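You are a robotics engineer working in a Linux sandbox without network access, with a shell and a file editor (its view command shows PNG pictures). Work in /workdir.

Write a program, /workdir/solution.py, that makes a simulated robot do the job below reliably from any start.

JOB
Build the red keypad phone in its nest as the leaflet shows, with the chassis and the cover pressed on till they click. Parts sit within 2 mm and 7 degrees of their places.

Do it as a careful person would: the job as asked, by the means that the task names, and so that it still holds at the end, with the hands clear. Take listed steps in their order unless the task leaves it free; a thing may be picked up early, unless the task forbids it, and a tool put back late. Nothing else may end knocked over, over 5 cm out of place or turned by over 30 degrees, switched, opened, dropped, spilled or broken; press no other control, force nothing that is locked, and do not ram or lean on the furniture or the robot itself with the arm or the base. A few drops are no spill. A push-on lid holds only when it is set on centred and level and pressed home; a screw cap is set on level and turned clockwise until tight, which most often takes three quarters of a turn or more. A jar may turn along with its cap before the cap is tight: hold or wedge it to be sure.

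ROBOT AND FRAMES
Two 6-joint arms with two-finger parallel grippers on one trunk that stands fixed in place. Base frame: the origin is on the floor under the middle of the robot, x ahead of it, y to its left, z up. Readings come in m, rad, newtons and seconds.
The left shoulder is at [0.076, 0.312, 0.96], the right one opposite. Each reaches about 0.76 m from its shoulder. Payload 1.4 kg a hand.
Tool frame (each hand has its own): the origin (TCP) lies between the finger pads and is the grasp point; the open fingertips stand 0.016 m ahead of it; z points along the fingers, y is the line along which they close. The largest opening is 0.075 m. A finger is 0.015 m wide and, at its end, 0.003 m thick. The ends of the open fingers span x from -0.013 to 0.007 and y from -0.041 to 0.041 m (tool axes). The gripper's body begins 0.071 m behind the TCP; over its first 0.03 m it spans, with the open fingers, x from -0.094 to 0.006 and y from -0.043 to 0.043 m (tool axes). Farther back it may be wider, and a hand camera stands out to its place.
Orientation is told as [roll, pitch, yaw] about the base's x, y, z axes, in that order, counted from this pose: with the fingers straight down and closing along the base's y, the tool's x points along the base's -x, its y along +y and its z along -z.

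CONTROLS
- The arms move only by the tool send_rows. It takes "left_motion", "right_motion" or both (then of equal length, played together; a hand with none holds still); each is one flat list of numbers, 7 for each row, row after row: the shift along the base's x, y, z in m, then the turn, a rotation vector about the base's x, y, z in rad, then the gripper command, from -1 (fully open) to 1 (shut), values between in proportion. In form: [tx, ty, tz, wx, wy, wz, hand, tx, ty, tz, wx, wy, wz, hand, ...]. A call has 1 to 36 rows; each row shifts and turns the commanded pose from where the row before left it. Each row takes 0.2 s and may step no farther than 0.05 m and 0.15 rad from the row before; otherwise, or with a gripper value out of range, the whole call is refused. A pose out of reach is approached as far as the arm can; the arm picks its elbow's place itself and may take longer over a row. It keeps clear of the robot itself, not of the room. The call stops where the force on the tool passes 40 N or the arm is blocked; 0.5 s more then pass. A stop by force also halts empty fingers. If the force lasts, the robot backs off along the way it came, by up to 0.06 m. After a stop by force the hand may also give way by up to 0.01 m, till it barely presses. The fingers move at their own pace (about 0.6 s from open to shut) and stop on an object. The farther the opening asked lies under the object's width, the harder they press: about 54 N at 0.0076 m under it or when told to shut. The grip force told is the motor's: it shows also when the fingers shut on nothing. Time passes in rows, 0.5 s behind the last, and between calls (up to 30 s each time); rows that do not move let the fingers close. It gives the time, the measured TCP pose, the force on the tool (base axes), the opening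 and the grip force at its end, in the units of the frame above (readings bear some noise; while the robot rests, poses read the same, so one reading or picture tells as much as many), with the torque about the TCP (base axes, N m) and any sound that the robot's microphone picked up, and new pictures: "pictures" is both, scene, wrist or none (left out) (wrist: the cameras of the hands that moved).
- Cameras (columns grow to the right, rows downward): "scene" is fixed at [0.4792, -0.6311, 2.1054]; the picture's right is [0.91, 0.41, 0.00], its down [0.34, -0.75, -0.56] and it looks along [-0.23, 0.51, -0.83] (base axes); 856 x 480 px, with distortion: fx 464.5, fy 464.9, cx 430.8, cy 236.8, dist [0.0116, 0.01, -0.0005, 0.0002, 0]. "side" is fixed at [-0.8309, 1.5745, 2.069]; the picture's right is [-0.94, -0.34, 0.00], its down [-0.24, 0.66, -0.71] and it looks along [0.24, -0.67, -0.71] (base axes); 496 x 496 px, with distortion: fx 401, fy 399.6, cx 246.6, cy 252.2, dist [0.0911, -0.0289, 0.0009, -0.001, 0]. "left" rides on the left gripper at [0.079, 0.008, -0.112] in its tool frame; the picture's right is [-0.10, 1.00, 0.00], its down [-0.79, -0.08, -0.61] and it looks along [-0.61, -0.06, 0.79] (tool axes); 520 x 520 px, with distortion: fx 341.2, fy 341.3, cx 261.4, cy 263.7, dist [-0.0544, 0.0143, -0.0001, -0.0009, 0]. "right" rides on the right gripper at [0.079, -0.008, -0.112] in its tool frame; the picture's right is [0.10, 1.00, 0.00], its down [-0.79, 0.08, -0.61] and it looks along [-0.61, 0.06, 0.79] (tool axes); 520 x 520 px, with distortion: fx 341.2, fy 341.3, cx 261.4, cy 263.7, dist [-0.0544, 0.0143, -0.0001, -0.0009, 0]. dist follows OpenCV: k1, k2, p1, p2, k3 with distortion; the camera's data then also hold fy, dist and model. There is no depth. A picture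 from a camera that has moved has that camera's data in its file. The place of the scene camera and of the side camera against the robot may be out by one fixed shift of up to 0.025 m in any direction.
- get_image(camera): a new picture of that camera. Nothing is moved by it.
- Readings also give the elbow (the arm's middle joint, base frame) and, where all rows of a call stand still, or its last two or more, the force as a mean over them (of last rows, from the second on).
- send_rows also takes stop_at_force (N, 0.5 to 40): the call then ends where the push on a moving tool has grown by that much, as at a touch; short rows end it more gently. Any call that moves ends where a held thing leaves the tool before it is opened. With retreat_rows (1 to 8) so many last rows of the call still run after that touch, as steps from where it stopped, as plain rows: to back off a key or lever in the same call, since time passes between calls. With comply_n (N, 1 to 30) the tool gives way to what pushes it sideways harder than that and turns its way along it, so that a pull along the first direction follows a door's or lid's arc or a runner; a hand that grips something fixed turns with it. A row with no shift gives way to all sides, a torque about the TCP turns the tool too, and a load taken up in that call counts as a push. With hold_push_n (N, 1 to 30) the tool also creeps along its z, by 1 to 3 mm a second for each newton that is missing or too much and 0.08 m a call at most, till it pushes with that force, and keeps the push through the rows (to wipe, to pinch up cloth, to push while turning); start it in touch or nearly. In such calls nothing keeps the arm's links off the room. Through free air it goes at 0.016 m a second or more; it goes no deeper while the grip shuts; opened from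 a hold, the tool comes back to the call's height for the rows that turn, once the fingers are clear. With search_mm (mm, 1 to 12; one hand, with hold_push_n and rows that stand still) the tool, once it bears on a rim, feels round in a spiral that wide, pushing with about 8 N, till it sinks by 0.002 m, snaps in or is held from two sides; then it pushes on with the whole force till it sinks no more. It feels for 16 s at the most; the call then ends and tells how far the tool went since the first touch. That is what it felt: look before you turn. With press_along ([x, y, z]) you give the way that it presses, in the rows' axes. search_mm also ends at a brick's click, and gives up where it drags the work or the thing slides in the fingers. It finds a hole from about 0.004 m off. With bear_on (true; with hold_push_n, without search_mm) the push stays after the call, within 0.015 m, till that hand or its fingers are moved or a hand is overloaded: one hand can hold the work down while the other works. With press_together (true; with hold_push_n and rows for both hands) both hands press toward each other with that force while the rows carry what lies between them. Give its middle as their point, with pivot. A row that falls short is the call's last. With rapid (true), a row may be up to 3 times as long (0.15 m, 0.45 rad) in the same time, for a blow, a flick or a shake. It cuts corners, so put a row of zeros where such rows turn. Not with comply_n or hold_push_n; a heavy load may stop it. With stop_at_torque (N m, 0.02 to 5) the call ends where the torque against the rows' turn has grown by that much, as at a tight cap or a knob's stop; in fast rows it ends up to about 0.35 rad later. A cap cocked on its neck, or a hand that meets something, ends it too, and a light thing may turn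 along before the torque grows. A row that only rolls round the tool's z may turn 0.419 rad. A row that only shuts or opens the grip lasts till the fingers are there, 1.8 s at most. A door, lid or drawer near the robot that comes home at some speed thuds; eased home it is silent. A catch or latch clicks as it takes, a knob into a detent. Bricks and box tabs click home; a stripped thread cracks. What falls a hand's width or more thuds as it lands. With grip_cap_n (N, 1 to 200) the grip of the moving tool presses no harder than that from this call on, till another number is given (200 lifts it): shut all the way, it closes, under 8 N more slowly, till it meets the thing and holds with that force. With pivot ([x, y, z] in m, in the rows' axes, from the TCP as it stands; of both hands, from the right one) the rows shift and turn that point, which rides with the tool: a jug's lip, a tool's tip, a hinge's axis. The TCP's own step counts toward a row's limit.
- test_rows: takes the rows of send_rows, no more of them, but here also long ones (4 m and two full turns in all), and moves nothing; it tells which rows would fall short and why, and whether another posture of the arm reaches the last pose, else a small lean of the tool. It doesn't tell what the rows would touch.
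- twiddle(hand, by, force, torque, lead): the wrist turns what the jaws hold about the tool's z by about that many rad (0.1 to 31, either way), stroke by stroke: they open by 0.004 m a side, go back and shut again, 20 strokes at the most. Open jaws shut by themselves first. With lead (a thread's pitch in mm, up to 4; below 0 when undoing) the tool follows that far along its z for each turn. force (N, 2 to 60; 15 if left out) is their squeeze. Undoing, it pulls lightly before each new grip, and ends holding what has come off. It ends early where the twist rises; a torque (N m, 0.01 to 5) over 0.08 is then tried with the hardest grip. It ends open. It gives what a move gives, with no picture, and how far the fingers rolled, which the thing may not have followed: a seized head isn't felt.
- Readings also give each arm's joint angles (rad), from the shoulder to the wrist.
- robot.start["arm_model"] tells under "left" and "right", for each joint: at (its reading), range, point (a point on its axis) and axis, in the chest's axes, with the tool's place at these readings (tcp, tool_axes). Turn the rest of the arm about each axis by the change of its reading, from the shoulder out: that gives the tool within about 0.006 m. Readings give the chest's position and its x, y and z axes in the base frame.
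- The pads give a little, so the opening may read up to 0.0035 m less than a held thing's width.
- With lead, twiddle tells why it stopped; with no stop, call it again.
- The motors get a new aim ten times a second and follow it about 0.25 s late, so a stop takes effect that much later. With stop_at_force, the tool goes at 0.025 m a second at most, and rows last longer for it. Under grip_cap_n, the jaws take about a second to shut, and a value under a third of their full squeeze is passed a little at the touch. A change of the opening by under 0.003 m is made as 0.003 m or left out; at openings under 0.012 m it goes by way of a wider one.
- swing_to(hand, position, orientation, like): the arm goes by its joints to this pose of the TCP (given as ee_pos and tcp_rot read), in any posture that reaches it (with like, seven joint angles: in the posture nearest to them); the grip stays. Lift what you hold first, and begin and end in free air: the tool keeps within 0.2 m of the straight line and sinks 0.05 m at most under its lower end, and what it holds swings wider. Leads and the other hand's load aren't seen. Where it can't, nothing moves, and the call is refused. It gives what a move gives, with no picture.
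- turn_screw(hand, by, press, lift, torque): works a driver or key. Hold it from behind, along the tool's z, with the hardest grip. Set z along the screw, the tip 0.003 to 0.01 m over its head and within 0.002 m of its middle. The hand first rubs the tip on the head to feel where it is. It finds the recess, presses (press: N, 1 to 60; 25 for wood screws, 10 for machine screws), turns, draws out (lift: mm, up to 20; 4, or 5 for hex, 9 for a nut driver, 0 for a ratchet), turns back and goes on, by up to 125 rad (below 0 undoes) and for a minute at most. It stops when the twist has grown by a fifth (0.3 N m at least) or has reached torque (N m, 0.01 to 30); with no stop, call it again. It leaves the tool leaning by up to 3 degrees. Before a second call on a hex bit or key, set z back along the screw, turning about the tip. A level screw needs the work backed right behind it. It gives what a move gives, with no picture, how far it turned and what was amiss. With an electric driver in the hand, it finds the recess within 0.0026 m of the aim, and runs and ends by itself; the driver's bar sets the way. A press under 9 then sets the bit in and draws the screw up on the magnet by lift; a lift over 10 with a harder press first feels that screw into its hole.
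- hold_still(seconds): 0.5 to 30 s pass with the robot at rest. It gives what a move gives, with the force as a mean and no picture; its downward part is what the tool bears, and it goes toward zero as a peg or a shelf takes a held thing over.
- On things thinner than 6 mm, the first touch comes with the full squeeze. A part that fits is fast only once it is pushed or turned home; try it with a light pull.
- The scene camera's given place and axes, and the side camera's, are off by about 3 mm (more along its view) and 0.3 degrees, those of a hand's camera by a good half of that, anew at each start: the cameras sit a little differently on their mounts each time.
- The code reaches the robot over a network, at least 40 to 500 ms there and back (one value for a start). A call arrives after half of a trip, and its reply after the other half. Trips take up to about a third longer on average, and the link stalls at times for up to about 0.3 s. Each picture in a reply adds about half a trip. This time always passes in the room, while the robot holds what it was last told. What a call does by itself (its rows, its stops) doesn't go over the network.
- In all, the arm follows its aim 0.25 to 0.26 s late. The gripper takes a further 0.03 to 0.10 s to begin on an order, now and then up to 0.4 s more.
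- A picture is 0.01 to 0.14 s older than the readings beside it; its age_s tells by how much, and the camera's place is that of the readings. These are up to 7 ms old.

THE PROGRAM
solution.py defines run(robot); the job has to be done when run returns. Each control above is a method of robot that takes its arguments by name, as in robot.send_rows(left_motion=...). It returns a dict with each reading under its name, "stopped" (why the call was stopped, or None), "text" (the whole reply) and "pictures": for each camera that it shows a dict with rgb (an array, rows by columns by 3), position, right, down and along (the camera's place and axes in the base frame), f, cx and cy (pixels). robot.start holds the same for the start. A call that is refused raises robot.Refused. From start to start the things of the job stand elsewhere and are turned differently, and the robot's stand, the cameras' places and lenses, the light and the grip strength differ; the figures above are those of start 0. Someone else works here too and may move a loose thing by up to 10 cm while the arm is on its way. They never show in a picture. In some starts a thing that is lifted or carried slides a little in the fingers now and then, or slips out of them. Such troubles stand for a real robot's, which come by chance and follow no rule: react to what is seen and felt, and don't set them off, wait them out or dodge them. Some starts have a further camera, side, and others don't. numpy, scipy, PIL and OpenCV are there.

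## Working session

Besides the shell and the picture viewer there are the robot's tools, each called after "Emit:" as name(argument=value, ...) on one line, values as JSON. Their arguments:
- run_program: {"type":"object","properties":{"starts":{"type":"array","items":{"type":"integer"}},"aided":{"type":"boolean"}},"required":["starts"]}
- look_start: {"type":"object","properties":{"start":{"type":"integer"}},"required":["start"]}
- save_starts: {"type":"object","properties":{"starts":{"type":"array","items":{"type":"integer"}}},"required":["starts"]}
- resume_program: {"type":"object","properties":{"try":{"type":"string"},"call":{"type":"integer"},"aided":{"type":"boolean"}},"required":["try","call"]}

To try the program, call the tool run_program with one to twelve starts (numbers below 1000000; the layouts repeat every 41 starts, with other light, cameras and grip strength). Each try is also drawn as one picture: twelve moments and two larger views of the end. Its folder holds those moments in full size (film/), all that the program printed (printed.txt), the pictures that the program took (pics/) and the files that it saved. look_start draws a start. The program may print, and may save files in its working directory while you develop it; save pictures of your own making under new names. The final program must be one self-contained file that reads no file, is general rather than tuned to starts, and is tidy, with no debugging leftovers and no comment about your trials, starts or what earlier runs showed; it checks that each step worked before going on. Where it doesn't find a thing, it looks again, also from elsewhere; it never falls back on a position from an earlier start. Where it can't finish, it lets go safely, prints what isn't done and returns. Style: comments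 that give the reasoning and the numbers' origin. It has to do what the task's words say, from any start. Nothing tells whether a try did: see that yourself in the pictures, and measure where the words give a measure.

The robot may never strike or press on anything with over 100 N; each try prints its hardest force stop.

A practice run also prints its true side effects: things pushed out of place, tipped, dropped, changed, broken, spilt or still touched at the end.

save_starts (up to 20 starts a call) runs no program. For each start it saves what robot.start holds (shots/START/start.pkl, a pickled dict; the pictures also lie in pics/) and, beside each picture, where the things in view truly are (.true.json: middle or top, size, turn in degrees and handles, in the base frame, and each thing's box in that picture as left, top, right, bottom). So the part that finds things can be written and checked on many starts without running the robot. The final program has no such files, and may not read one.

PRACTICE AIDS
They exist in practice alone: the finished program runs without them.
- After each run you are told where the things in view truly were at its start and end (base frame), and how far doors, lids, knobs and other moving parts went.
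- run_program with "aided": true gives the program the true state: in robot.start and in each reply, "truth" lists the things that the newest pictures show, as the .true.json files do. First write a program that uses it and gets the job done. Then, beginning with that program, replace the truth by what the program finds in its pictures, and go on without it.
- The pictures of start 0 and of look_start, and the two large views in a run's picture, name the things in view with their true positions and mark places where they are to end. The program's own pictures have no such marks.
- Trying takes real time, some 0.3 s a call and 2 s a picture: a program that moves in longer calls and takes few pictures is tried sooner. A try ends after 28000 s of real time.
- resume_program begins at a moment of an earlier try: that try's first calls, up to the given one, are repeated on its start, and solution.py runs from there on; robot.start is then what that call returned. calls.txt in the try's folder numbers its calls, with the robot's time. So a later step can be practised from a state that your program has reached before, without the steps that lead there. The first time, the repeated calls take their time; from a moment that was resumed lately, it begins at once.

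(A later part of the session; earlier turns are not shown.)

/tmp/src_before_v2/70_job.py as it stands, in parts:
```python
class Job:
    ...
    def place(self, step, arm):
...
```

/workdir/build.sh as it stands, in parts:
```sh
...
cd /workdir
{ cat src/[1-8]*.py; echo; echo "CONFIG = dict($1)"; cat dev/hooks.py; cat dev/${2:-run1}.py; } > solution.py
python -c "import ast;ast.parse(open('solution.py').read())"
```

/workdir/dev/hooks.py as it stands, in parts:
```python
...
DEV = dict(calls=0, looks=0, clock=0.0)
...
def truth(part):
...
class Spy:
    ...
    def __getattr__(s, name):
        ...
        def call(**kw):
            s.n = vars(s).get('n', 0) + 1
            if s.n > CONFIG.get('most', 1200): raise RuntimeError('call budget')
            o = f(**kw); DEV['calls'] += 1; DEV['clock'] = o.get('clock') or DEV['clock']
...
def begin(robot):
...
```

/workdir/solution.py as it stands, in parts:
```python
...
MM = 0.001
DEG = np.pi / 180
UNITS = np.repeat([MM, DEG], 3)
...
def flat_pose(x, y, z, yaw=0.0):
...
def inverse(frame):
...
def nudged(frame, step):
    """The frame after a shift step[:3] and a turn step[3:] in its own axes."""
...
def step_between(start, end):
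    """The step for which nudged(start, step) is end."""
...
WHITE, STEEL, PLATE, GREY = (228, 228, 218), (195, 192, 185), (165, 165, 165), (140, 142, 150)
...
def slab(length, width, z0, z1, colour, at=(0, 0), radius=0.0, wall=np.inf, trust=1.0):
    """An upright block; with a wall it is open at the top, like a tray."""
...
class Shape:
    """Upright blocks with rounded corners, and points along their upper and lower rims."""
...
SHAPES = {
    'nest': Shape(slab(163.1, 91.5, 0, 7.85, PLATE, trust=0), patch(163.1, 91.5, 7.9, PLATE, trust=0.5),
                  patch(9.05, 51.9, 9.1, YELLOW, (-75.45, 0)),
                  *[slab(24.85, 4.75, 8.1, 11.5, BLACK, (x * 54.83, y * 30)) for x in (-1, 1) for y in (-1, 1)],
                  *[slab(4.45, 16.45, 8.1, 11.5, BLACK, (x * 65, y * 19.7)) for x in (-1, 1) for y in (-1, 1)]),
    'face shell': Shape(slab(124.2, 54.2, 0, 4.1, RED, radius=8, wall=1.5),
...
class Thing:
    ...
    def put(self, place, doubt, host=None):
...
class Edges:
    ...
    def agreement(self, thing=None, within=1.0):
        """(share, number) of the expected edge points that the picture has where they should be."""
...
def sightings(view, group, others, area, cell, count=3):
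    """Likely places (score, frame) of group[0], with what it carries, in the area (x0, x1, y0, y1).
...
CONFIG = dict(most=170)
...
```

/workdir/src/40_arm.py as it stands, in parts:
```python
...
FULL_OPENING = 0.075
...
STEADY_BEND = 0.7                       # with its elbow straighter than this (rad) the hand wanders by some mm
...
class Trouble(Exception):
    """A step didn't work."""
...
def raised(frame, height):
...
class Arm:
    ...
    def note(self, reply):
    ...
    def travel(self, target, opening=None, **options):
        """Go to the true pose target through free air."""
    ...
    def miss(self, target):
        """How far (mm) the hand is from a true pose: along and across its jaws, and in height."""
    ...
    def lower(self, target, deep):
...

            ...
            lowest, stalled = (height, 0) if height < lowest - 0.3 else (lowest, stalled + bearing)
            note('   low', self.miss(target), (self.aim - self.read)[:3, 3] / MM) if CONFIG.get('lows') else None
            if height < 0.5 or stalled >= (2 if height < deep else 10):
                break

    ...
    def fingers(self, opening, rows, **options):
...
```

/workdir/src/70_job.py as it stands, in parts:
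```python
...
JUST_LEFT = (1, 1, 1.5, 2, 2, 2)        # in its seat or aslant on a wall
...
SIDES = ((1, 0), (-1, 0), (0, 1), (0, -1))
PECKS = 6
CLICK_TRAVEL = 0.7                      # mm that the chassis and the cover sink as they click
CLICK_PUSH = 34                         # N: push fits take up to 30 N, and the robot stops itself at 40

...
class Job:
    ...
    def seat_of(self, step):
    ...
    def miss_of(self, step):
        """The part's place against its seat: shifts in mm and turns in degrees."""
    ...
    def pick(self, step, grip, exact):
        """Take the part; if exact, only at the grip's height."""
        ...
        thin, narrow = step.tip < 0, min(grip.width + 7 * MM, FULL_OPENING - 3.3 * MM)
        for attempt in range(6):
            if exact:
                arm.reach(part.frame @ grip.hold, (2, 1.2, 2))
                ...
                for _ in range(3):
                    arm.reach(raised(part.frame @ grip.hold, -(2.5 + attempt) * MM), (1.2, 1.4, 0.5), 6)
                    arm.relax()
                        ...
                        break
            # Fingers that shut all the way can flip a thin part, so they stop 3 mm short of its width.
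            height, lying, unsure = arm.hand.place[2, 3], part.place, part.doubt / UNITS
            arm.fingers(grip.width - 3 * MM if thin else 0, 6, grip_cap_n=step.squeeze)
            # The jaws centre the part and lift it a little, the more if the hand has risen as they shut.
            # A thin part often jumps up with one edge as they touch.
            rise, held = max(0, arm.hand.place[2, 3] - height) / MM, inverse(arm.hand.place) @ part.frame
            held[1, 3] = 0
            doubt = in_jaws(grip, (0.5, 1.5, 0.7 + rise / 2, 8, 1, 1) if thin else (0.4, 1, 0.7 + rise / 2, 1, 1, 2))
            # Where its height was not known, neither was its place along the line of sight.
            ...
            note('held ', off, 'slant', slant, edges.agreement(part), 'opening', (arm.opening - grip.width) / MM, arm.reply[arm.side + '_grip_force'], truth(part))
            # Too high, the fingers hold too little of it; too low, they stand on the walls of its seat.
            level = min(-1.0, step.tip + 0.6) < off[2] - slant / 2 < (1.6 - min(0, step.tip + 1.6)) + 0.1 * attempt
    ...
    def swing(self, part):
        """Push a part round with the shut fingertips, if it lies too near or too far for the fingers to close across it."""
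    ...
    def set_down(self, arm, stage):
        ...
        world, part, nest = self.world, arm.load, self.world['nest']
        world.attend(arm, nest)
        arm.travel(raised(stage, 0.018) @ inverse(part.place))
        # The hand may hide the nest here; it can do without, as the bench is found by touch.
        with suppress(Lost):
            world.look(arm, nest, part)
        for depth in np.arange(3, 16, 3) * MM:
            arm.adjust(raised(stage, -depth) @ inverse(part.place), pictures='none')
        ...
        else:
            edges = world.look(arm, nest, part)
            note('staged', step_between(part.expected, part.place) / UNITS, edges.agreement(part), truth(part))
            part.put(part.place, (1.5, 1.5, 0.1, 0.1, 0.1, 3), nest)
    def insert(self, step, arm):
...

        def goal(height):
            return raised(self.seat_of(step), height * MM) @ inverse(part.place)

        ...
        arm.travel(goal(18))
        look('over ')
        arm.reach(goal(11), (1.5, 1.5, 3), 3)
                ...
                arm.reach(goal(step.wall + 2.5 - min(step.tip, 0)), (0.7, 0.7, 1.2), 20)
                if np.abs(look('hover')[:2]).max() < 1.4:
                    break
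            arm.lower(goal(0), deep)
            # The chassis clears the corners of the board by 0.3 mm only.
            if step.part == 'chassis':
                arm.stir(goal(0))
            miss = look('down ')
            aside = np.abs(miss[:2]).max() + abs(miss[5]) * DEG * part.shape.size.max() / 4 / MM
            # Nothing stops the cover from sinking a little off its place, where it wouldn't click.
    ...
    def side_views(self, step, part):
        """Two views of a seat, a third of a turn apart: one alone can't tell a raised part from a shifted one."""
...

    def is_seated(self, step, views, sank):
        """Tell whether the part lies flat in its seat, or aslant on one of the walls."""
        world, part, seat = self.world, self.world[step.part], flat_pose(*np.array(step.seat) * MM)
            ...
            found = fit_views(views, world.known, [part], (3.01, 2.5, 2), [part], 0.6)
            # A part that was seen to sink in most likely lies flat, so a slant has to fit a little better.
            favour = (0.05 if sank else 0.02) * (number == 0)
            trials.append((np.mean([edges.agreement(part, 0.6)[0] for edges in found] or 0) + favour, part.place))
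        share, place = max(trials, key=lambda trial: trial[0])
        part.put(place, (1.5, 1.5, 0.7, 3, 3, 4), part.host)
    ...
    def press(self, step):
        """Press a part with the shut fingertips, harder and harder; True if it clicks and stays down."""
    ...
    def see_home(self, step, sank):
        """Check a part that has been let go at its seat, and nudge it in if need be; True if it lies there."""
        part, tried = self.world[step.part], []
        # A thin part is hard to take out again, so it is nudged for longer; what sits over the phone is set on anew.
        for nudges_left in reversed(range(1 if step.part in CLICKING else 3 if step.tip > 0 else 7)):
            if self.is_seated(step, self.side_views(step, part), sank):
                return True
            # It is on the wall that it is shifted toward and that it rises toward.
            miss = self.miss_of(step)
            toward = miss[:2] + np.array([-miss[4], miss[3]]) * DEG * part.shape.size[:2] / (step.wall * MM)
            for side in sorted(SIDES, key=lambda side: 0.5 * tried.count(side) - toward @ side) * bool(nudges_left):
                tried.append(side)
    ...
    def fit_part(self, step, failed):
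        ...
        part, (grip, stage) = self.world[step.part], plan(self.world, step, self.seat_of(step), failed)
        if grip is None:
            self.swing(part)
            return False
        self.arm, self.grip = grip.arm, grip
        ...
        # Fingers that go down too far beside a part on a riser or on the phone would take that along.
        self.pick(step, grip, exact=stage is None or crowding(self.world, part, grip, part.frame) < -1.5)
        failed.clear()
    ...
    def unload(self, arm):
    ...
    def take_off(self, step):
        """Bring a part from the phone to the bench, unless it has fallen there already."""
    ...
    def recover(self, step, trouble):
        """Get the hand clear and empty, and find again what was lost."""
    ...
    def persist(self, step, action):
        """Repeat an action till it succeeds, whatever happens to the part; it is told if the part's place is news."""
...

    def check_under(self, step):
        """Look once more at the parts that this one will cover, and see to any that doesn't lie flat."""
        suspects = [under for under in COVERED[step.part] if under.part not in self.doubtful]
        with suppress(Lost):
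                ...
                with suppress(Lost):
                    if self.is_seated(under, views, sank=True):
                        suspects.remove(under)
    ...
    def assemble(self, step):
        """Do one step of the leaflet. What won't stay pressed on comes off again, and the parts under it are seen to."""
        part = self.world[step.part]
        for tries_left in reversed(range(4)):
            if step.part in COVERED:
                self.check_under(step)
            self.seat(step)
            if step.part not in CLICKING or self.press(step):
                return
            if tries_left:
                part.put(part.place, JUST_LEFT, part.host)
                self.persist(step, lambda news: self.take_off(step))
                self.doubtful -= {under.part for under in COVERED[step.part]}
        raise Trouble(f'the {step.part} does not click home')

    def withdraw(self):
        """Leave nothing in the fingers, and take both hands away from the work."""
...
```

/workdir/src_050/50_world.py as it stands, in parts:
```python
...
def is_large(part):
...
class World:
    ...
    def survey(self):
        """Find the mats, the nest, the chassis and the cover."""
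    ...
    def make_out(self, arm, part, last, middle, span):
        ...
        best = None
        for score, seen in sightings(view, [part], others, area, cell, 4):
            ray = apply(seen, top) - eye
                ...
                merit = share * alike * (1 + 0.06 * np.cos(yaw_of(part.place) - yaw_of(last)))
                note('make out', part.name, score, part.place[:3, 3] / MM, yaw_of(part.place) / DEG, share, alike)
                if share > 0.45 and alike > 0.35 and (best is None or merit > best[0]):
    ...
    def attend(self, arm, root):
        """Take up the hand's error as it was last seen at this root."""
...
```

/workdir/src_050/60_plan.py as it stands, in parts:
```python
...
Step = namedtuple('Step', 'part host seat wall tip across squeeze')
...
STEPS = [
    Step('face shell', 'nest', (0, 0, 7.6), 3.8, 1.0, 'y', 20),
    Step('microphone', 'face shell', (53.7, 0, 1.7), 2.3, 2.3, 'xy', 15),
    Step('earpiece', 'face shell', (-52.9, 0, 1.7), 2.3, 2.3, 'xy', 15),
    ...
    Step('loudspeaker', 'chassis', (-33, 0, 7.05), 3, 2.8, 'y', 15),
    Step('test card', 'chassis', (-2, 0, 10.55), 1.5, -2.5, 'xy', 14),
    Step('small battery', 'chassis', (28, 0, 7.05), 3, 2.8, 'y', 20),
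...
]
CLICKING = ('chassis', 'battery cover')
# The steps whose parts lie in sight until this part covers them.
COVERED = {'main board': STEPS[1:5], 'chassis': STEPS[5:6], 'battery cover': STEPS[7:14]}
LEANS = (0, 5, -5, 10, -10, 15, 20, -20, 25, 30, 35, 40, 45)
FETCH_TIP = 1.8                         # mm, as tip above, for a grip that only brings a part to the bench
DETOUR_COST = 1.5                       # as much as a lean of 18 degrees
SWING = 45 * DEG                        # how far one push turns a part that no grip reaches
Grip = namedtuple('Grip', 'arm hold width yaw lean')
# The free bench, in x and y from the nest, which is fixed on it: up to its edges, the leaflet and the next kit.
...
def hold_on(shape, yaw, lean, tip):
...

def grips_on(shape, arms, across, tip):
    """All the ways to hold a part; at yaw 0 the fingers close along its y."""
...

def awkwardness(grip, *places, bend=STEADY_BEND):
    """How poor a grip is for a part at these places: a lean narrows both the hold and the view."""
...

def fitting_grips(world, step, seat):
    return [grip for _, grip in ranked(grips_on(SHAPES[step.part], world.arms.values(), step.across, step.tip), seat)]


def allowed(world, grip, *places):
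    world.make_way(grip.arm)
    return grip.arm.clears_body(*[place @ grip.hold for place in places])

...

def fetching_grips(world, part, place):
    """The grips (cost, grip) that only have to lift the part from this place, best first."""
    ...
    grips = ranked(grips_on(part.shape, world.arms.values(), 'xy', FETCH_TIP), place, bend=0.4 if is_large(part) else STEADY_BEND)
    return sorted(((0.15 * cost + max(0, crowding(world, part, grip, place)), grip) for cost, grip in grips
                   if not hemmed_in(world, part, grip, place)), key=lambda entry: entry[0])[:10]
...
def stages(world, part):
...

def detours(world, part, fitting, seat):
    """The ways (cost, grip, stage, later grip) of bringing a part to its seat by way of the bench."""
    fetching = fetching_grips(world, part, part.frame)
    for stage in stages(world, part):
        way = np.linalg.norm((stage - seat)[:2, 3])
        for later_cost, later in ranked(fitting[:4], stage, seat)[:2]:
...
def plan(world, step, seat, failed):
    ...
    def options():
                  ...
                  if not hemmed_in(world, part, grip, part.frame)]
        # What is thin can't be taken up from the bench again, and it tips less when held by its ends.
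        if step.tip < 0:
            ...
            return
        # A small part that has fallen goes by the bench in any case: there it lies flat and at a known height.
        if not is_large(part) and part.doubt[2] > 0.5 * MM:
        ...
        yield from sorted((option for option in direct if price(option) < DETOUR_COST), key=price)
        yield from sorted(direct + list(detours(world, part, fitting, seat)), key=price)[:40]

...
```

```bash
cd /workdir && python tools/rest.py 040 048 050 | cut -c1-170 | sed -n '1,/good, small/p' | awk '{print}' | sed -E 's/\[[-0-9., ]*\] ([-0-9.]+) \[/\1 [/' | cut -c1-100 | head -50; python - <<'E'
import json,glob
for f in glob.glob('/workdir/shots/0/pics/*.true.json')[:1]:
    for t in json.load(open(f))['things']:
        if t['name'] in('main board','test card','camera'): print(t)
E
grep -h -E '\] held' runs/050*/log.txt | sed -E 's/.*opening //' | awk '{print int($2/5+0.5)*5, $1}' | sort -n | awk '{n[$1]++; s[$1]+=$2; if(!($1 in m)||$2<m[$1])m[$1]=$2} END{for(k in n)print k,n[k],s[k]/n[k],m[k]}' | sort -n
```

```text
61 593
040112 162 camera     0.69 [7.2, 6.0, 6.2, 5.1, 6.0] t 12.0 19.0 | ([-0.9, -1.8, 1.3], '21')
040117 104 chassis    2.46 [6.9, 5.2, 6.2, 5.9, 5.9] t 2.0 12.0 | ([0.4, 0.7, 1.5], '14')
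040117 108 chassis    2.31 [7.8, 5.5, 5.9, 6.1, 6.3] t 2.0 12.0 | 
040117 112 chassis    2.7 [8.1, 5.6, 6.5, 6.3, 6.5] t 2.0 12.0 | 
040121 215 small batt 1.63 [8.9, 8.2, 5.7, 7.8, 7.6] t 4.0 19.0 | ([-2.3, 1.2, -0.4], '21')
04082 86 chassis    1.31 [7.4, 6.0, 6.1, 6.0, 6.2] t 2.0 12.0 | ([1.0, 1.5, 3.2], '16')
04089 39 earpiece   2.5 [9.4, 5.8, 8.3, 7.5, 7.7] t 16.0 9.0 | ([-0.9, 0.2, 1.3], '12')
04095 130 chassis    5.04 [2.9, 3.0, 3.5, 2.9, 3.2] t 3.0 15.0 | ([0.7, 0.1, 2.6], '16')
04095 134 chassis    -0.08 [1.7, 1.1, 1.1, 1.2, 1.3] t 12.0 1.0 | 
04095 153 chassis    1.63 [6.2, 4.9, 4.7, 5.0, 5.0] t 2.0 12.0 | ([0.3, 1.0, 1.9], '14')
04098 32 microphone 3.63 [5.7, 4.4, 6.4, 4.1, 4.6] t 18.0 9.0 | ([-1.0, -0.6, 1.1], '12')
04098 47 earpiece   1.27 [9.2, 5.4, 9.1, 8.3, 8.8] t 17.0 9.0 | ([-1.3, 2.2, 1.1], '12')
048129 96 chassis    1.63 [8.1, 6.5, 6.4, 6.4, 6.6] t 2.0 12.0 | ([-0.1, -0.5, 1.0], '13')
048129 126 chassis    4.8 [5.8, 6.0, 5.3, 5.9, 5.9] t 3.0 13.0 | ([-0.1, 1.4, 4.1], '15')
048129 130 chassis    3.02 [4.1, 6.4, 6.4, 6.5, 6.4] t 2.0 14.0 | 
048133 101 chassis    1.75 [7.0, 6.7, 6.6, 6.7, 6.8] t 2.0 12.0 | ([0.2, 0.1, 1.7], '15')
048134 84 chassis    4.12 [6.6, 6.7, 4.9, 6.5, 6.7] t 3.0 11.0 | ([-0.3, 1.8, 2.7], '11')
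048134 88 chassis    3.55 [6.1, 5.8, 4.4, 5.6, 5.3] t 3.0 11.0 | 
048134 92 chassis    4.45 [5.1, 5.7, 4.3, 5.3, 5.2] t 3.0 11.0 | 
048134 103 chassis    1.56 [8.0, 6.3, 6.7, 6.6, 6.3] t 2.0 12.0 | ([1.2, -0.2, 1.1], '13')
048135 81 chassis    1.87 [8.5, 6.9, 7.0, 7.0, 7.1] t 2.0 12.0 | ([0.3, -0.5, 0.7], '13')
048137 24 microphone 0.49 [7.4, 4.9, 5.7, 5.2, 5.7] t 11.0 9.0 | ([-1.4, -0.8, 0.5], '12')
048138 146 small batt 0.5 [8.2, 7.1, 4.5, 5.4, 6.7] t 4.0 19.0 | ([0.5, -0.2, -0.8], '21')
048142 31 microphone 0.29 [7.6, 5.4, 6.0, 6.9, 7.4] t 18.0 9.0 | ([1.3, 0.1, 1.1], '12')
048142 40 earpiece   2.65 [7.0, 5.0, 7.8, 5.4, 5.9] t 15.0 9.0 | ([-0.3, -0.2, -0.5], '12')
048142 90 chassis    1.86 [7.1, 6.6, 6.6, 6.7, 6.7] t 2.0 12.0 | ([0.4, -0.3, 1.4], '13')
048142 113 torch lamp 2.86 [6.7, 6.8, 3.5, 2.6, 3.5] t 14.0 19.0 | ([-0.3, -0.5, 0.2], '21')
048144 95 vibration  3.28 [5.1, 6.5, 7.3, 4.1, 4.3] t 19.0 19.0 | ([-1.1, 0.5, 1.2], '21')
048144 134 camera     0.15 [6.4, 4.3, 4.0, 4.4, 5.8] t 11.0 19.0 | ([0.2, -0.2, 0.2], '21')
048144 182 small batt 0.95 [8.8, 8.2, 5.2, 6.5, 7.2] t 4.0 19.0 | ([1.0, 0.7, 1.2], '21')
050149 225 battery co 2.87 [4.9, 5.2, 5.5, 6.3, 3.7] t 9.0 19.0 | 
050149 227 battery co 2.65 [4.9, 4.7, 5.3, 7.4, 2.9] t 9.0 19.0 | 
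050150 28 face shell 2.84 [4.7, 6.6, 6.3, 6.6, 6.3] t 2.0 8.0 | ([1.0, 0.6, -0.9], '10')
050150 32 face shell 3.03 [4.5, 6.5, 6.1, 6.5, 6.3] t 2.0 8.0 | 
050150 36 face shell 2.98 [4.5, 6.5, 6.0, 6.5, 6.3] t 2.0 8.0 | 
050150 49 face shell 2.85 [4.9, 5.0, 4.1, 4.9, 4.3] t 2.0 8.0 | ([0.2, 0.4, 2.4], '8')
050150 53 face shell 2.56 [4.6, 5.0, 4.5, 5.2, 4.9] t 2.0 8.0 | 
050150 57 face shell 2.5 [5.0, 4.0, 4.4, 5.1, 5.0] t 2.0 8.0 | 
050150 70 face shell 3.04 [6.7, 6.4, 6.3, 6.5, 6.2] t 2.0 8.0 | ([0.3, 0.4, 2.1], '8')
050150 74 face shell 2.53 [8.0, 7.9, 7.5, 7.9, 7.8] t 2.0 8.0 | 
050151 82 chassis    1.91 [6.7, 5.9, 6.0, 6.0, 6.2] t 2.0 12.0 | ([0.8, 1.1, 1.2], '12')
050159 116 chassis    1.06 [8.9, 8.4, 8.3, 8.6, 8.5] t 3.0 14.0 | 
050159 135 chassis    1.1 [8.2, 7.6, 7.8, 8.0, 7.3] t 3.0 14.0 | 
050159 158 chassis    1.0 [8.7, 8.5, 8.4, 8.3, 8.3] t 3.0 14.0 | 
good, small margins
{'name': 'main board', 'centre': [0.446, 0.325, 0.751], 'size': [0.116, 0.047, 0.003], 'yaw': -106.0, 'tilt': 0, 'foot_top_z': [0.75, 0.753], 'box': [85, 208, 109, 224]}
{'name': 'camera', 'centre': [0.591, -0.109, 0.753], 'size': [0.013, 0.013, 0.006], 'yaw': -84.0, 'tilt': 0, 'foot_top_z': [0.75, 0.756]}
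{'name': 'test card', 'centre': [0.605, -0.24, 0.75], 'size': [0.015, 0.025, 0.001], 'yaw': -84.0, 'tilt': 0, 'foot_top_z': [0.75, 0.751]}
0 3 -2.91667 -3.65
5 1 -2.8 -2.80
10 33 0.575758 -9.80
15 162 -0.246605 -1.80
20 38 -1.13158 -18.00
25 22 -1.37727 -18.00
35 6 -1.08333 -1.30
40 5 -1.24 -1.40
```

```bash
cd /workdir && awk '/=== step 6 /,0' runs/050_start159/log.txt | grep -E '\] (===|grip|rest|ramp|TROUBLE|suspect|pressed|down|staged)' | sed -E 's/slid \[[^]]*\]//' | cut -c1-150 | head -30; for f in runs/050*/log.txt; do awk '/=== step/{p=$4$5} /\] held/{split($0,a,"opening "); split(a[2],b," "); print p, b[1], b[2]}' $f; done | awk '$3>8{n[$1]++; s[$1]+=$2; if(!($1 in m)||$2<m[$1])m[$1]=$2; if(!($1 in M)||$2>M[$1])M[$1]=$2} END{for(k in n)print k,n[k],s[k]/n[k],m[k],M[k]}' | sort -n
```

```text
[422|79|671] === step 6 chassis
[424|81|681] rest  [-0.6 -0.8  0.1  1.4  0.0 -0.1] lift 0.57 [9.7 9.2 9.1 9.2 9.1] 0.73 T[483 60 14 y-90 t0]
[427|81|692] grip right 0 0 staged
[447|86|730] grip left 180 -5 direct
[502|93|807] down  [ 0.9  0.6  1.5 -0.0  1.4  0.2]  (0.76 284) T[485 59 13 y-90 t1]
[536|96|843] down  [0.2 0.7 1.5 0.1 1.3 0.1]  (0.77 284) T[485 60 13 y-90 t1]
[580|98|897] down  [ 0.9  0.5  1.7 -0.2  1.2 -0.0]  (0.75 269) T[485 60 12 y-90 t1]
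[624|100|952] down  [ 1.2  0.8  1.4  0.4  0.2 -0.0]  (0.69 243) T[485 59 12 y-90 t1]
[669|102|1008] down  [ 1.2  0.8  1.6  0.6 -0.3  0.0]  (0.65 230) T[485 60 12 y-90 t1]
[704|104|1054] down  [ 1.4  0.6  2.0  0.0 -0.7 -0.1]  (0.65 231) T[485 59 12 y-91 t2]
[709|106|1072] rest  [ 0.4  0.5  1.0 -0.6  0.6 -0.6] lift 1.44 [7.0 6.7 6.9 6.8 6.7] 0.94 T[485 59 12 y-91 t1]
[763|109|1170] pressed set() T[484 59 12 y-90 t1]
[792|116|1228] rest  [-0.3 -0.8  0.4  1.8 -0.0 -0.2] lift 1.06 [8.9 8.4 8.3 8.6 8.5] 0.74 T[484 60 14 y-90 t3]
[793|116|1228] grip left 0 5 direct
[820|123|1281] down  [ 0.2  0.7 -0.5  0.1 -0.4  0.1]  (0.73 273) T[485 60 13 y-90 t2]
[825|125|1295] rest  [-0.2  0.6 -0.2  0.0 -0.2  0.1] lift -0.21 [7.0 6.5 5.9 6.2 6.2] 0.95 T[484 60 13 y-90 t0]
[871|128|1383] pressed set() T[483 61 13 y-89 t0]
[893|135|1437] rest  [-0.6 -0.9  0.4  2.0 -0.1  0.2] lift 1.10 [8.2 7.6 7.8 8.0 7.3] 0.74 T[483 61 14 y-89 t3]
[894|135|1437] grip left 0 5 direct
[932|143|1502] down  [ 0.6  0.9  0.1 -0.0  0.8  0.1]  (0.72 270) T[485 59 12 y-90 t2]
[937|145|1516] rest  [ 0.5  0.8  0.5 -0.8  0.7 -0.0] lift 1.19 [7.0 6.3 6.3 6.4 6.4] 0.95 T[485 59 12 y-90 t1]
[984|148|1609] pressed set() T[484 60 12 y-91 t1]
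[1034|158|1703] rest  [-0.6 -0.8  0.4  1.9  0.2 -0.3] lift 1.00 [8.7 8.5 8.4 8.3 8.3] 0.74 T[483 61 14 y-91 t3]
[1035|158|1703] grip left 0 5 direct
[1065|165|1761] down  [ 0.1 -0.8 -0.3 -0.4  0.0 -0.1]  (0.73 274) T[483 60 13 y-90 t1]
[1070|167|1776] rest  [-0.3 -0.7 -0.3  0.2 -0.2 -0.2] lift -0.26 [6.4 5.8 5.8 5.7 5.8] 0.95 T[483 60 13 y-90 t0]
[1116|170|1863] pressed set() T[483 60 13 y-90 t0]
0face 20 -0.675 -1.00 -0.40
1microphone 16 -0.83125 -1.20 -0.60
2earpiece 17 -3.32941 -18.00 -0.60
3keypad 12 -0.758333 -1.00 -0.50
4display 13 -0.669231 -0.90 -0.20
5main 12 -0.675 -0.80 -0.60
6chassis 22 -0.463636 -0.90 -0.20
7vibration 18 -0.827778 -1.10 -0.60
8torch 22 -1.02727 -1.40 -0.70
9camera 52 1.35385 -1.00 5.50
10aerial 10 -0.7 -0.80 -0.60
11loudspeaker 15 -0.4 -0.60 -0.10
12test 19 0.239474 -1.80 4.15
13small 9 -0.933333 -1.10 -0.70
14battery 9 -0.388889 -0.60 -0.20
```

```bash
cd /workdir && cat > /tmp/e.py <<'E'
from ed import *
P='src/60_plan.py'; J='src/70_job.py'
sub(P,"Step('test card', 'chassis', (-2, 0, 10.55), 1.5, -2.5, 'xy', 14)","Step('test card', 'chassis', (-2, 0, 10.55), 1.5, -4.5, 'xy', 14)")
sub(P,"FETCH_TIP = 1.8                         # mm, as tip above, for a grip that only brings a part to the bench",
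"FETCH_TIP = 0.5                         # mm, as tip above, for a grip that only brings a part to the bench\n"
"CLEAR_BELOW = -1.5                      # mm: with the ground lower than this under a part's sides, it lies free")
sub(P,"Grip = namedtuple('Grip', 'arm hold width yaw lean')",
"# hold: the hand's frame in the part's. leeway: how much higher and lower (mm) the fingers may come to hold it.\n"
"Grip = namedtuple('Grip', 'arm hold width yaw lean leeway')")
cut(P,"def grips_on(","def awkwardness(",'''def grips_on(shape, arms, across, tip, leeway):
    """All the ways to hold a part; at yaw 0 the fingers close along its y."""
    return [Grip(arm, hold_on(shape, yaw * DEG, lean * DEG, tip * MM), shape.size[int(yaw % 180 == 0)], yaw, lean, leeway)
            for lean in LEANS for yaw in (0, 90, 180, 270) for arm in arms
            if 'xy'[yaw % 180 == 0] in across and shape.size[int(yaw % 180 == 0)] < FULL_OPENING - 0.01]


def shield_grips(world):
    """The ways to hold the board by its larger shield, which stands 2 mm over it."""
    board = SHAPES['main board']
    shield = Shape(slab(*(board.high - board.low)[1, :2] / MM, 0, 2, STEEL))
    return [grip._replace(hold=flat_pose(*board.middle[1], board.high[0, 2]) @ grip.hold)
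            for grip in grips_on(shield, world.arms.values(), 'xy', FETCH_TIP, (1, 1))]


''')
cut(P,"def fitting_grips(","def allowed(",'''def fitting_grips(world, step, seat):
    # Too high, the fingers hold too little of a part; too low, they stand on the walls of its seat, which the card's never meet.
    leeway = (2.2, 2.5) if step.part == 'test card' else (1, 1.6)
    return [grip for _, grip in ranked(grips_on(SHAPES[step.part], world.arms.values(), step.across, step.tip, leeway), seat)]


''')
cut(P,"def fetching_grips(","    return sorted(((0.15",'''def fetching_grips(world, part, place, across='xy'):
    """The grips (cost, grip) that only have to lift the part from this place, best first."""
    grips = grips_on(part.shape, world.arms.values(), across, FETCH_TIP, (2.2, 4))
    # The fingers have more room beside a large part, so the arm may be less steady.
    grips = ranked(grips, place, bend=0.4 if is_large(part) else STEADY_BEND)
''')
cut(P,"def detours(","    for stage in stages(world, part):\n        way",'''def detours(world, step, fitting, seat):
    """The ways (cost, grip, stage, later grip) of bringing a part to its seat by way of the bench."""
    part = world[step.part]
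    # At its seat the fingers have room only where they had it to put the part in.
    at_seat = np.linalg.norm(step_between(seat, part.frame) / UNITS / [4, 4, 8, 99, 99, 20]) < 1
    fetching = fetching_grips(world, part, part.frame, step.across if at_seat else 'xy')
''')
sub(P,"detours(world, part, fitting, seat)), key","detours(world, step, fitting, seat)), key")
cut(P,"        # What is thin can't be taken up","        # A small part that has fallen",'''        # What is thin can be taken by its edges only where they lie free, and it tips less when held by its ends.
        if step.tip < 0:
            ways = [(cost + 3 * bool(grip.yaw % 180), grip, None, None) for cost, grip, _, _ in direct
                    if crowding(world, part, grip, part.frame) < CLEAR_BELOW]
            if step.part == 'main board':
                ways += [(cost + DETOUR_COST, grip, None, None) for cost, grip in ranked(shield_grips(world), part.frame, seat)]
            yield from sorted(ways, key=price)
            return
''')
# pick
sub(J,"-(2.5 + attempt) * MM), (1.2, 1.4, 0.5), 6)","-(FETCH_TIP + 0.7 + attempt) * MM), (1.2, 1.4, 0.5), 6)")
cut(J,"            # Fingers that shut all the way can flip","            # The jaws centre","""            # The jaws press with 7 N for each mm that they are told to shut under a part's width. Told no more
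            # than is needed, they can't flip a part or sweep it away if they get a poor hold.
            height, lying, unsure = arm.hand.place[2, 3], part.place, part.doubt / UNITS
            arm.fingers(grip.width - (1 + step.squeeze / 7) * MM, 6, grip_cap_n=step.squeeze)
""")
sub(J,"            held[1, 3] = 0\n            doubt","            held[1, 3] = centred\n            doubt")
sub(J,"                held[1, 3] = 0\n                part.put(held","                held[1, 3] = centred\n                part.put(held")
sub(J,"        for attempt in range(6):\n            if exact:","        centred = inverse(grip.hold)[1, 3]\n        for attempt in range(6 if exact else 4):\n            if exact:")
cut(J,"            # Too high, the fingers hold too little of it;","                held[1, 3] = centred","""            level = -grip.leeway[0] < off[2] - slant / 2 < grip.leeway[1] + 0.1 * attempt
            # At these forces the pads give by less than 2 mm.
            if -2.2 * MM < arm.opening - grip.width < 0.8 * MM and slant < 2.2 + 0.5 * attempt and (level or not exact):
""")
sub(J,"""        self.pick(step, grip, exact=stage is None or crowding(self.world, part, grip, part.frame) < -1.5)""",
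"""        free = crowding(self.world, part, grip, part.frame) < CLEAR_BELOW
        self.pick(step, grip, exact=free or (stage is None and step.tip > 0))""")
sub(J,"""        if grip is None:
            self.swing(part)
""","""        if grip is None and not is_large(part):
            raise Trouble(f'no grip takes the {part.name} where it lies')
        if grip is None:
            self.swing(part)
""")
# set_down leftovers, insert
cut(J,"        def goal(height):\n            return raised(self.seat_of(step), height","        world.attend(arm, nest)\n        arm.travel(goal(18))",'''        # The chassis clears the corners of the board by 0.3 mm only, so it comes down nearly true to that.
        shift = 0.7 * self.miss_of(BOARD) * UNITS * [1, 1, 0, 0, 0, 1] * (step.part == 'chassis')

        def goal(height):
            return raised(nudged(self.seat_of(step), shift), height * MM) @ inverse(part.place)

        def look():
            world.look(arm, nest, part)
            note('insert', self.miss_of(step), 'slid', step_between(part.expected, part.place) / UNITS, truth(part))
            return self.miss_of(step) - shift / UNITS

''')
sub(J,"look('over ')","look()"); sub(J,"look('hover')","look()"); sub(J,"            miss = look('down ')\n","            miss = look()\n            note('down ', self.miss_of(step), truth(part))\n")
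sub(J,"            # The chassis clears the corners of the board by 0.3 mm only.\n            if step.part == 'chassis':","            if step.part == 'chassis':")
sub(J,"            edges = world.look(arm, nest, part)\n            note('staged', step_between(part.expected, part.place) / UNITS, edges.agreement(part), truth(part))","            world.look(arm, nest, part)\n            note('staged', step_between(part.expected, part.place) / UNITS, truth(part))")
sub(P,"CLICKING = (","BOARD = STEPS[5]\nCLICKING = (")
sub(P,"'chassis': STEPS[5:6]","'chassis': [BOARD]")
# favour
sub(J,'''    def is_seated(self, step, views, sank):
        """Tell whether the part lies flat in its seat, or aslant on one of the walls."""''','''    def is_seated(self, step, views, favour):
        """Tell whether the part lies flat in its seat, or aslant on a wall; a slant has to fit better by the favour.""\"''')
cut(J,"            # A part that was seen to sink in most likely lies flat, so","        share, place = max(trials","""            trials.append((np.mean([edges.agreement(part, 0.6)[0] for edges in found] or 0) + favour * (number == 0), part.place))
""")
sub(J,"self.is_seated(under, views, sank=True)","self.is_seated(under, views, FAVOUR)")
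sub(J,"PECKS = 6\n","PECKS = 6\nFAVOUR = 0.05                           # the share of its edges by which two fits of one part differ by chance\n")
cut(J,"        part, tried = self.world[step.part], []\n","            # It is on the wall that","""        part, tried = self.world[step.part], []
        # A thin part is hard to take out again, so it is nudged for longer; what sits over the phone is set on anew.
        nudges = 0 if step.part in CLICKING else 2 if step.tip > 0 else 6
        for done in range(nudges + 1):
            # A part that was seen to sink in most likely lies flat, and all the more one that has been nudged.
            if self.is_seated(step, self.side_views(step, part), FAVOUR * ((1 if sank else 0.4) + done * (step.tip > 0))):
                return True
""")
sub(J,"* bool(nudges_left):","* (done < nudges):")
# dismount
cut(J,"    def check_under(","        suspects = [under","""    def dismount(self, step):
        \"\"\"Take a part off the phone again, so that those under it can be looked at afresh.\"\"\"
        part = self.world[step.part]
        part.put(part.place, JUST_LEFT, part.host)
        self.persist(step, lambda news: self.take_off(step))
        self.doubtful -= {under.part for under in COVERED[step.part]}

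    def check_under(self, step):
        \"\"\"Look once more at the parts that this one will cover, and see to any that doesn't lie flat.\"\"\"
""")
cut(J,"        part = self.world[step.part]\n        for tries_left in reversed(range(4))","        raise Trouble(f'the {step.part} does not click","""        for tries_left in reversed(range(4)):
            if step.part in COVERED:
                self.check_under(step)
            self.seat(step)
            if step.part not in CLICKING or self.press(step):
                return
            if tries_left:
                self.dismount(step)
            # The board hides four parts, and one that is out of its pocket lifts it by too little to show.
            if step.part == 'chassis' and tries_left == 2:
                self.dismount(BOARD)
                self.assemble(BOARD)
""")
sub('src/50_world.py',"for score, seen in sightings(view, [part]","for _, seen in sightings(view, [part]")
sub('src/50_world.py',"note('make out', part.name, score, ","note('make out', part.name, ")
sub('src/40_arm.py',"            note('   low', self.miss(target), (self.aim - self.read)[:3, 3] / MM) if CONFIG.get('lows') else None\n","")
sub('dev/hooks.py',"            if s.n > CONFIG.get('most', 1200): raise","            if s.n > CONFIG.get('most', 1200) or DEV['clock'] > CONFIG.get('clock', 9999): raise")
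E
PYTHONPATH=tools:$PYTHONPATH python /tmp/e.py && cat > dev/exp19.py <<'E'
def run(robot):
    job, index = begin(robot)
    try:
        world = job.world
        world.survey()
        step = BOARD; part = world[step.part]
        seat = raised(world['nest'].frame, 0.014)
        for round in range(4):
            grip, stage = plan(world, step, seat, [])
            job.arm, job.grip = grip.arm, grip
            free = crowding(world, part, grip, part.frame) < CLEAR_BELOW
            note('grip', *name_of(grip), grip.width / MM, free)
            try:
                job.pick(step, grip, exact=free)
                grip.arm.travel(raised(seat, 0.02) @ inverse(part.place))
                world.look(grip.arm, world['nest'], part)
                note('over ', step_between(seat, part.frame) / UNITS, 'slid', step_between(part.expected, part.place) / UNITS, truth(part))
                job.unload(grip.arm)
                note('unloaded', truth(part))
            except Trouble as trouble:
                job.recover(step, trouble)
        print('done', DEV['calls'], DEV['looks'])
    except Exception: print(''.join(traceback.format_exc().splitlines(True)[-5:]))
E
./build.sh "most=600, clock=260" exp19 && python tools/names.py solution.py | head
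```

```text
unused globals ['GOLD', 'checkpoint', 'json', 'run', 'time']
unused in run {'stage', 'round', 'index'}
unused methods ['withdraw']
long lines 18 >120: 52
```

Emit:
run_program(starts=[3,4,5,6], aided=true)

```text
start 3: the program ran to its end; ended at 192 s after 90 calls; force stops 0; side effects: none; picture: runs/053_start3/film.png
truly, at the start (base frame, m): face shell middle [0.239, 0.249, 0.755], turned -84.0 degrees; earpiece middle [0.463, 0.316, 0.752], turned -84.0 degrees; display middle [0.398, 0.309, 0.752], turned -84.0 degrees; keypad middle [0.407, 0.225, 0.752], turned -84.0 degrees; main board middle [0.325, 0.258, 0.751], turned -84.0 degrees; camera middle [0.473, -0.168, 0.753], turned -104.0 degrees; torch lamp middle [0.463, -0.211, 0.753], turned -104.0 degrees; loudspeaker middle [0.378, -0.272, 0.753], turned -104.0 degrees; vibration motor middle [0.452, -0.253, 0.753], turned -104.0 degrees; small battery middle [0.405, -0.161, 0.753], turned -104.0 degrees; aerial middle [0.39, -0.222, 0.753], turned -104.0 degrees; test card middle [0.442, -0.296, 0.75], turned -104.0 degrees; chassis middle [0.211, -0.25, 0.749], turned -105.0 degrees; battery cover middle [0.238, 0.021, 0.744], turned 158.0 degrees; blue parts mat middle [0.341, -0.203, 0.745], turned -104.0 degrees; blue parts mat middle [0.347, 0.261, 0.745], turned -84.0 degrees
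truly, at the end (base frame, m): face shell middle [0.239, 0.249, 0.755], turned -84.0 degrees; earpiece middle [0.463, 0.316, 0.752], turned -84.0 degrees; display middle [0.398, 0.309, 0.752], turned -84.0 degrees; keypad middle [0.407, 0.225, 0.752], turned -84.0 degrees; main board middle [0.481, 0.06, 0.741], turned -91.0 degrees; camera middle [0.473, -0.168, 0.753], turned -104.0 degrees; loudspeaker middle [0.378, -0.272, 0.753], turned -104.0 degrees; small battery middle [0.405, -0.161, 0.753], turned -104.0 degrees; aerial middle [0.39, -0.222, 0.753], turned -104.0 degrees; test card middle [0.442, -0.296, 0.75], turned -104.0 degrees; chassis middle [0.211, -0.25, 0.749], turned -105.0 degrees; battery cover middle [0.238, 0.021, 0.744], turned 158.0 degrees; blue parts mat middle [0.347, 0.261, 0.745], turned -84.0 degrees; keypad phone leaflet middle [0.696, -0.012, 0.873], turned -83.0 degrees; blue parts mat middle [0.341, -0.203, 0.745], turned -104.0 degrees; cotton bud pot middle [0.759, 0.41, 0.787], turned -80.0 degrees
done 90 30

start 4: the program ran to its end; ended at 229 s after 95 calls; force stops 0; side effects: none; picture: runs/053_start4/film.png
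truly, at the start (base frame, m): face shell middle [0.263, 0.246, 0.755], turned -92.0 degrees; earpiece middle [0.494, 0.28, 0.752], turned -92.0 degrees; display middle [0.428, 0.283, 0.752], turned -92.0 degrees; keypad middle [0.425, 0.199, 0.752], turned -92.0 degrees; microphone middle [0.491, 0.196, 0.752], turned -92.0 degrees; main board middle [0.349, 0.243, 0.751], turned -92.0 degrees; camera middle [0.441, -0.149, 0.753], turned -88.0 degrees; torch lamp middle [0.443, -0.193, 0.753], turned -88.0 degrees; loudspeaker middle [0.378, -0.276, 0.753], turned -88.0 degrees; vibration motor middle [0.445, -0.237, 0.753], turned -88.0 degrees; small battery middle [0.373, -0.162, 0.753], turned -88.0 degrees; aerial middle [0.376, -0.224, 0.753], turned -88.0 degrees; test card middle [0.446, -0.281, 0.75], turned -88.0 degrees; chassis middle [0.239, 0.016, 0.746], turned 28.0 degrees; battery cover middle [0.516, 0.047, 0.744], turned -91.0 degrees; blue parts mat middle [0.324, -0.22, 0.745], turned -88.0 degrees
truly, at the end (base frame, m): face shell middle [0.263, 0.246, 0.755], turned -92.0 degrees; earpiece middle [0.494, 0.28, 0.752], turned -92.0 degrees; display middle [0.428, 0.283, 0.752], turned -92.0 degrees; keypad middle [0.425, 0.199, 0.752], turned -92.0 degrees; main board middle [0.26, -0.052, 0.741], turned 30.0 degrees; camera middle [0.441, -0.149, 0.753], turned -88.0 degrees; torch lamp middle [0.443, -0.193, 0.753], turned -88.0 degrees; loudspeaker middle [0.378, -0.276, 0.753], turned -88.0 degrees; vibration motor middle [0.445, -0.237, 0.753], turned -88.0 degrees; small battery middle [0.373, -0.162, 0.753], turned -88.0 degrees; aerial middle [0.376, -0.224, 0.753], turned -88.0 degrees; test card middle [0.446, -0.281, 0.75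], turned -88.0 degrees; chassis middle [0.239, 0.016, 0.746], turned 28.0 degrees; battery cover middle [0.516, 0.047, 0.744], turned -91.0 degrees; blue parts mat middle [0.324, -0.22, 0.745], turned -88.0 degrees; blue parts mat middle [0.371, 0.242, 0.745], turned -92.0 degrees
done 95 30

start 5: the program ran to its end; ended at 235 s after 90 calls; force stops 0; side effects: none; picture: runs/053_start5/film.png
truly, at the start (base frame, m): face shell middle [0.245, 0.265, 0.755], turned -110.0 degrees; earpiece middle [0.475, 0.224, 0.752], turned -110.0 degrees; display middle [0.413, 0.247, 0.752], turned -110.0 degrees; keypad middle [0.384, 0.168, 0.752], turned -110.0 degrees; microphone middle [0.446, 0.145, 0.752], turned -110.0 degrees; main board middle [0.325, 0.235, 0.751], turned -110.0 degrees; camera middle [0.484, -0.142, 0.753], turned -90.0 degrees; torch lamp middle [0.484, -0.186, 0.753], turned -90.0 degrees; loudspeaker middle [0.416, -0.266, 0.753], turned -90.0 degrees; vibration motor middle [0.484, -0.23, 0.753], turned -90.0 degrees; small battery middle [0.416, -0.152, 0.753], turned -90.0 degrees; aerial middle [0.416, -0.214, 0.753], turned -90.0 degrees; test card middle [0.484, -0.274, 0.75], turned -90.0 degrees; chassis middle [0.254, -0.054, 0.746], turned 22.0 degrees; battery cover middle [0.457, -0.353, 0.744], turned 160.0 degrees; blue parts mat middle [0.346, 0.227, 0.745], turned -110.0 degrees
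truly, at the end (base frame, m): face shell middle [0.245, 0.265, 0.755], turned -110.0 degrees; earpiece middle [0.475, 0.224, 0.752], turned -110.0 degrees; display middle [0.413, 0.247, 0.752], turned -110.0 degrees; keypad middle [0.384, 0.168, 0.752], turned -110.0 degrees; main board middle [0.26, 0.036, 0.741], turned 31.0 degrees; camera middle [0.484, -0.142, 0.753], turned -90.0 degrees; loudspeaker middle [0.416, -0.266, 0.753], turned -90.0 degrees; vibration motor middle [0.484, -0.23, 0.753], turned -90.0 degrees; small battery middle [0.416, -0.152, 0.753], turned -90.0 degrees; aerial middle [0.416, -0.214, 0.753], turned -90.0 degrees; test card middle [0.484, -0.274, 0.75], turned -90.0 degrees; chassis middle [0.254, -0.054, 0.746], turned 22.0 degrees; battery cover middle [0.457, -0.353, 0.744], turned 160.0 degrees; blue parts mat middle [0.346, 0.227, 0.745], turned -110.0 degrees; blue parts mat middle [0.364, -0.208, 0.745], turned -90.0 degrees; thumb nut middle [0.269, 0.444, 0.747], turned -90.0 degrees
done 90 30

start 6: the program ran to its end; ended at 209 s after 92 calls; force stops 0; side effects: none; picture: runs/053_start6/film.png
truly, at the start (base frame, m): face shell middle [0.248, 0.152, 0.755], turned -84.0 degrees; earpiece middle [0.473, 0.217, 0.752], turned -84.0 degrees; display middle [0.407, 0.21, 0.752], turned -84.0 degrees; keypad middle [0.415, 0.126, 0.752], turned -84.0 degrees; microphone middle [0.481, 0.133, 0.752], turned -84.0 degrees; main board middle [0.334, 0.16, 0.751], turned -84.0 degrees; camera middle [0.441, -0.214, 0.753], turned -83.0 degrees; torch lamp middle [0.447, -0.258, 0.753], turned -83.0 degrees; loudspeaker middle [0.389, -0.345, 0.753], turned -83.0 degrees; vibration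 motor middle [0.452, -0.301, 0.753], turned -83.0 degrees; small battery middle [0.375, -0.232, 0.753], turned -83.0 degrees; aerial middle [0.383, -0.294, 0.753], turned -83.0 degrees; test card middle [0.458, -0.345, 0.75], turned -83.0 degrees; chassis middle [0.282, -0.398, 0.749], turned -156.0 degrees; battery cover middle [0.218, -0.065, 0.744], turned -81.0 degrees; blue parts mat middle [0.355, 0.163, 0.745], turned -84.0 degrees
truly, at the end (base frame, m): face shell middle [0.248, 0.152, 0.755], turned -84.0 degrees; earpiece middle [0.473, 0.217, 0.752], turned -84.0 degrees; display middle [0.407, 0.21, 0.752], turned -84.0 degrees; keypad middle [0.415, 0.126, 0.752], turned -84.0 degrees; microphone middle [0.481, 0.133, 0.752], turned -84.0 degrees; main board middle [0.485, 0.029, 0.741], turned 1.0 degrees; loudspeaker middle [0.389, -0.345, 0.753], turned -83.0 degrees; vibration motor middle [0.452, -0.301, 0.753], turned -83.0 degrees; small battery middle [0.375, -0.232, 0.753], turned -83.0 degrees; aerial middle [0.383, -0.294, 0.753], turned -83.0 degrees; test card middle [0.458, -0.345, 0.75], turned -83.0 degrees; chassis middle [0.282, -0.398, 0.749], turned -156.0 degrees; battery cover middle [0.218, -0.065, 0.744], turned -81.0 degrees; blue parts mat middle [0.355, 0.163, 0.745], turned -84.0 degrees; keypad phone leaflet middle [0.667, -0.08, 0.873], turned -80.0 degrees; blue parts mat middle [0.331, -0.295, 0.745], turned -83.0 degrees
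done 92 30
```

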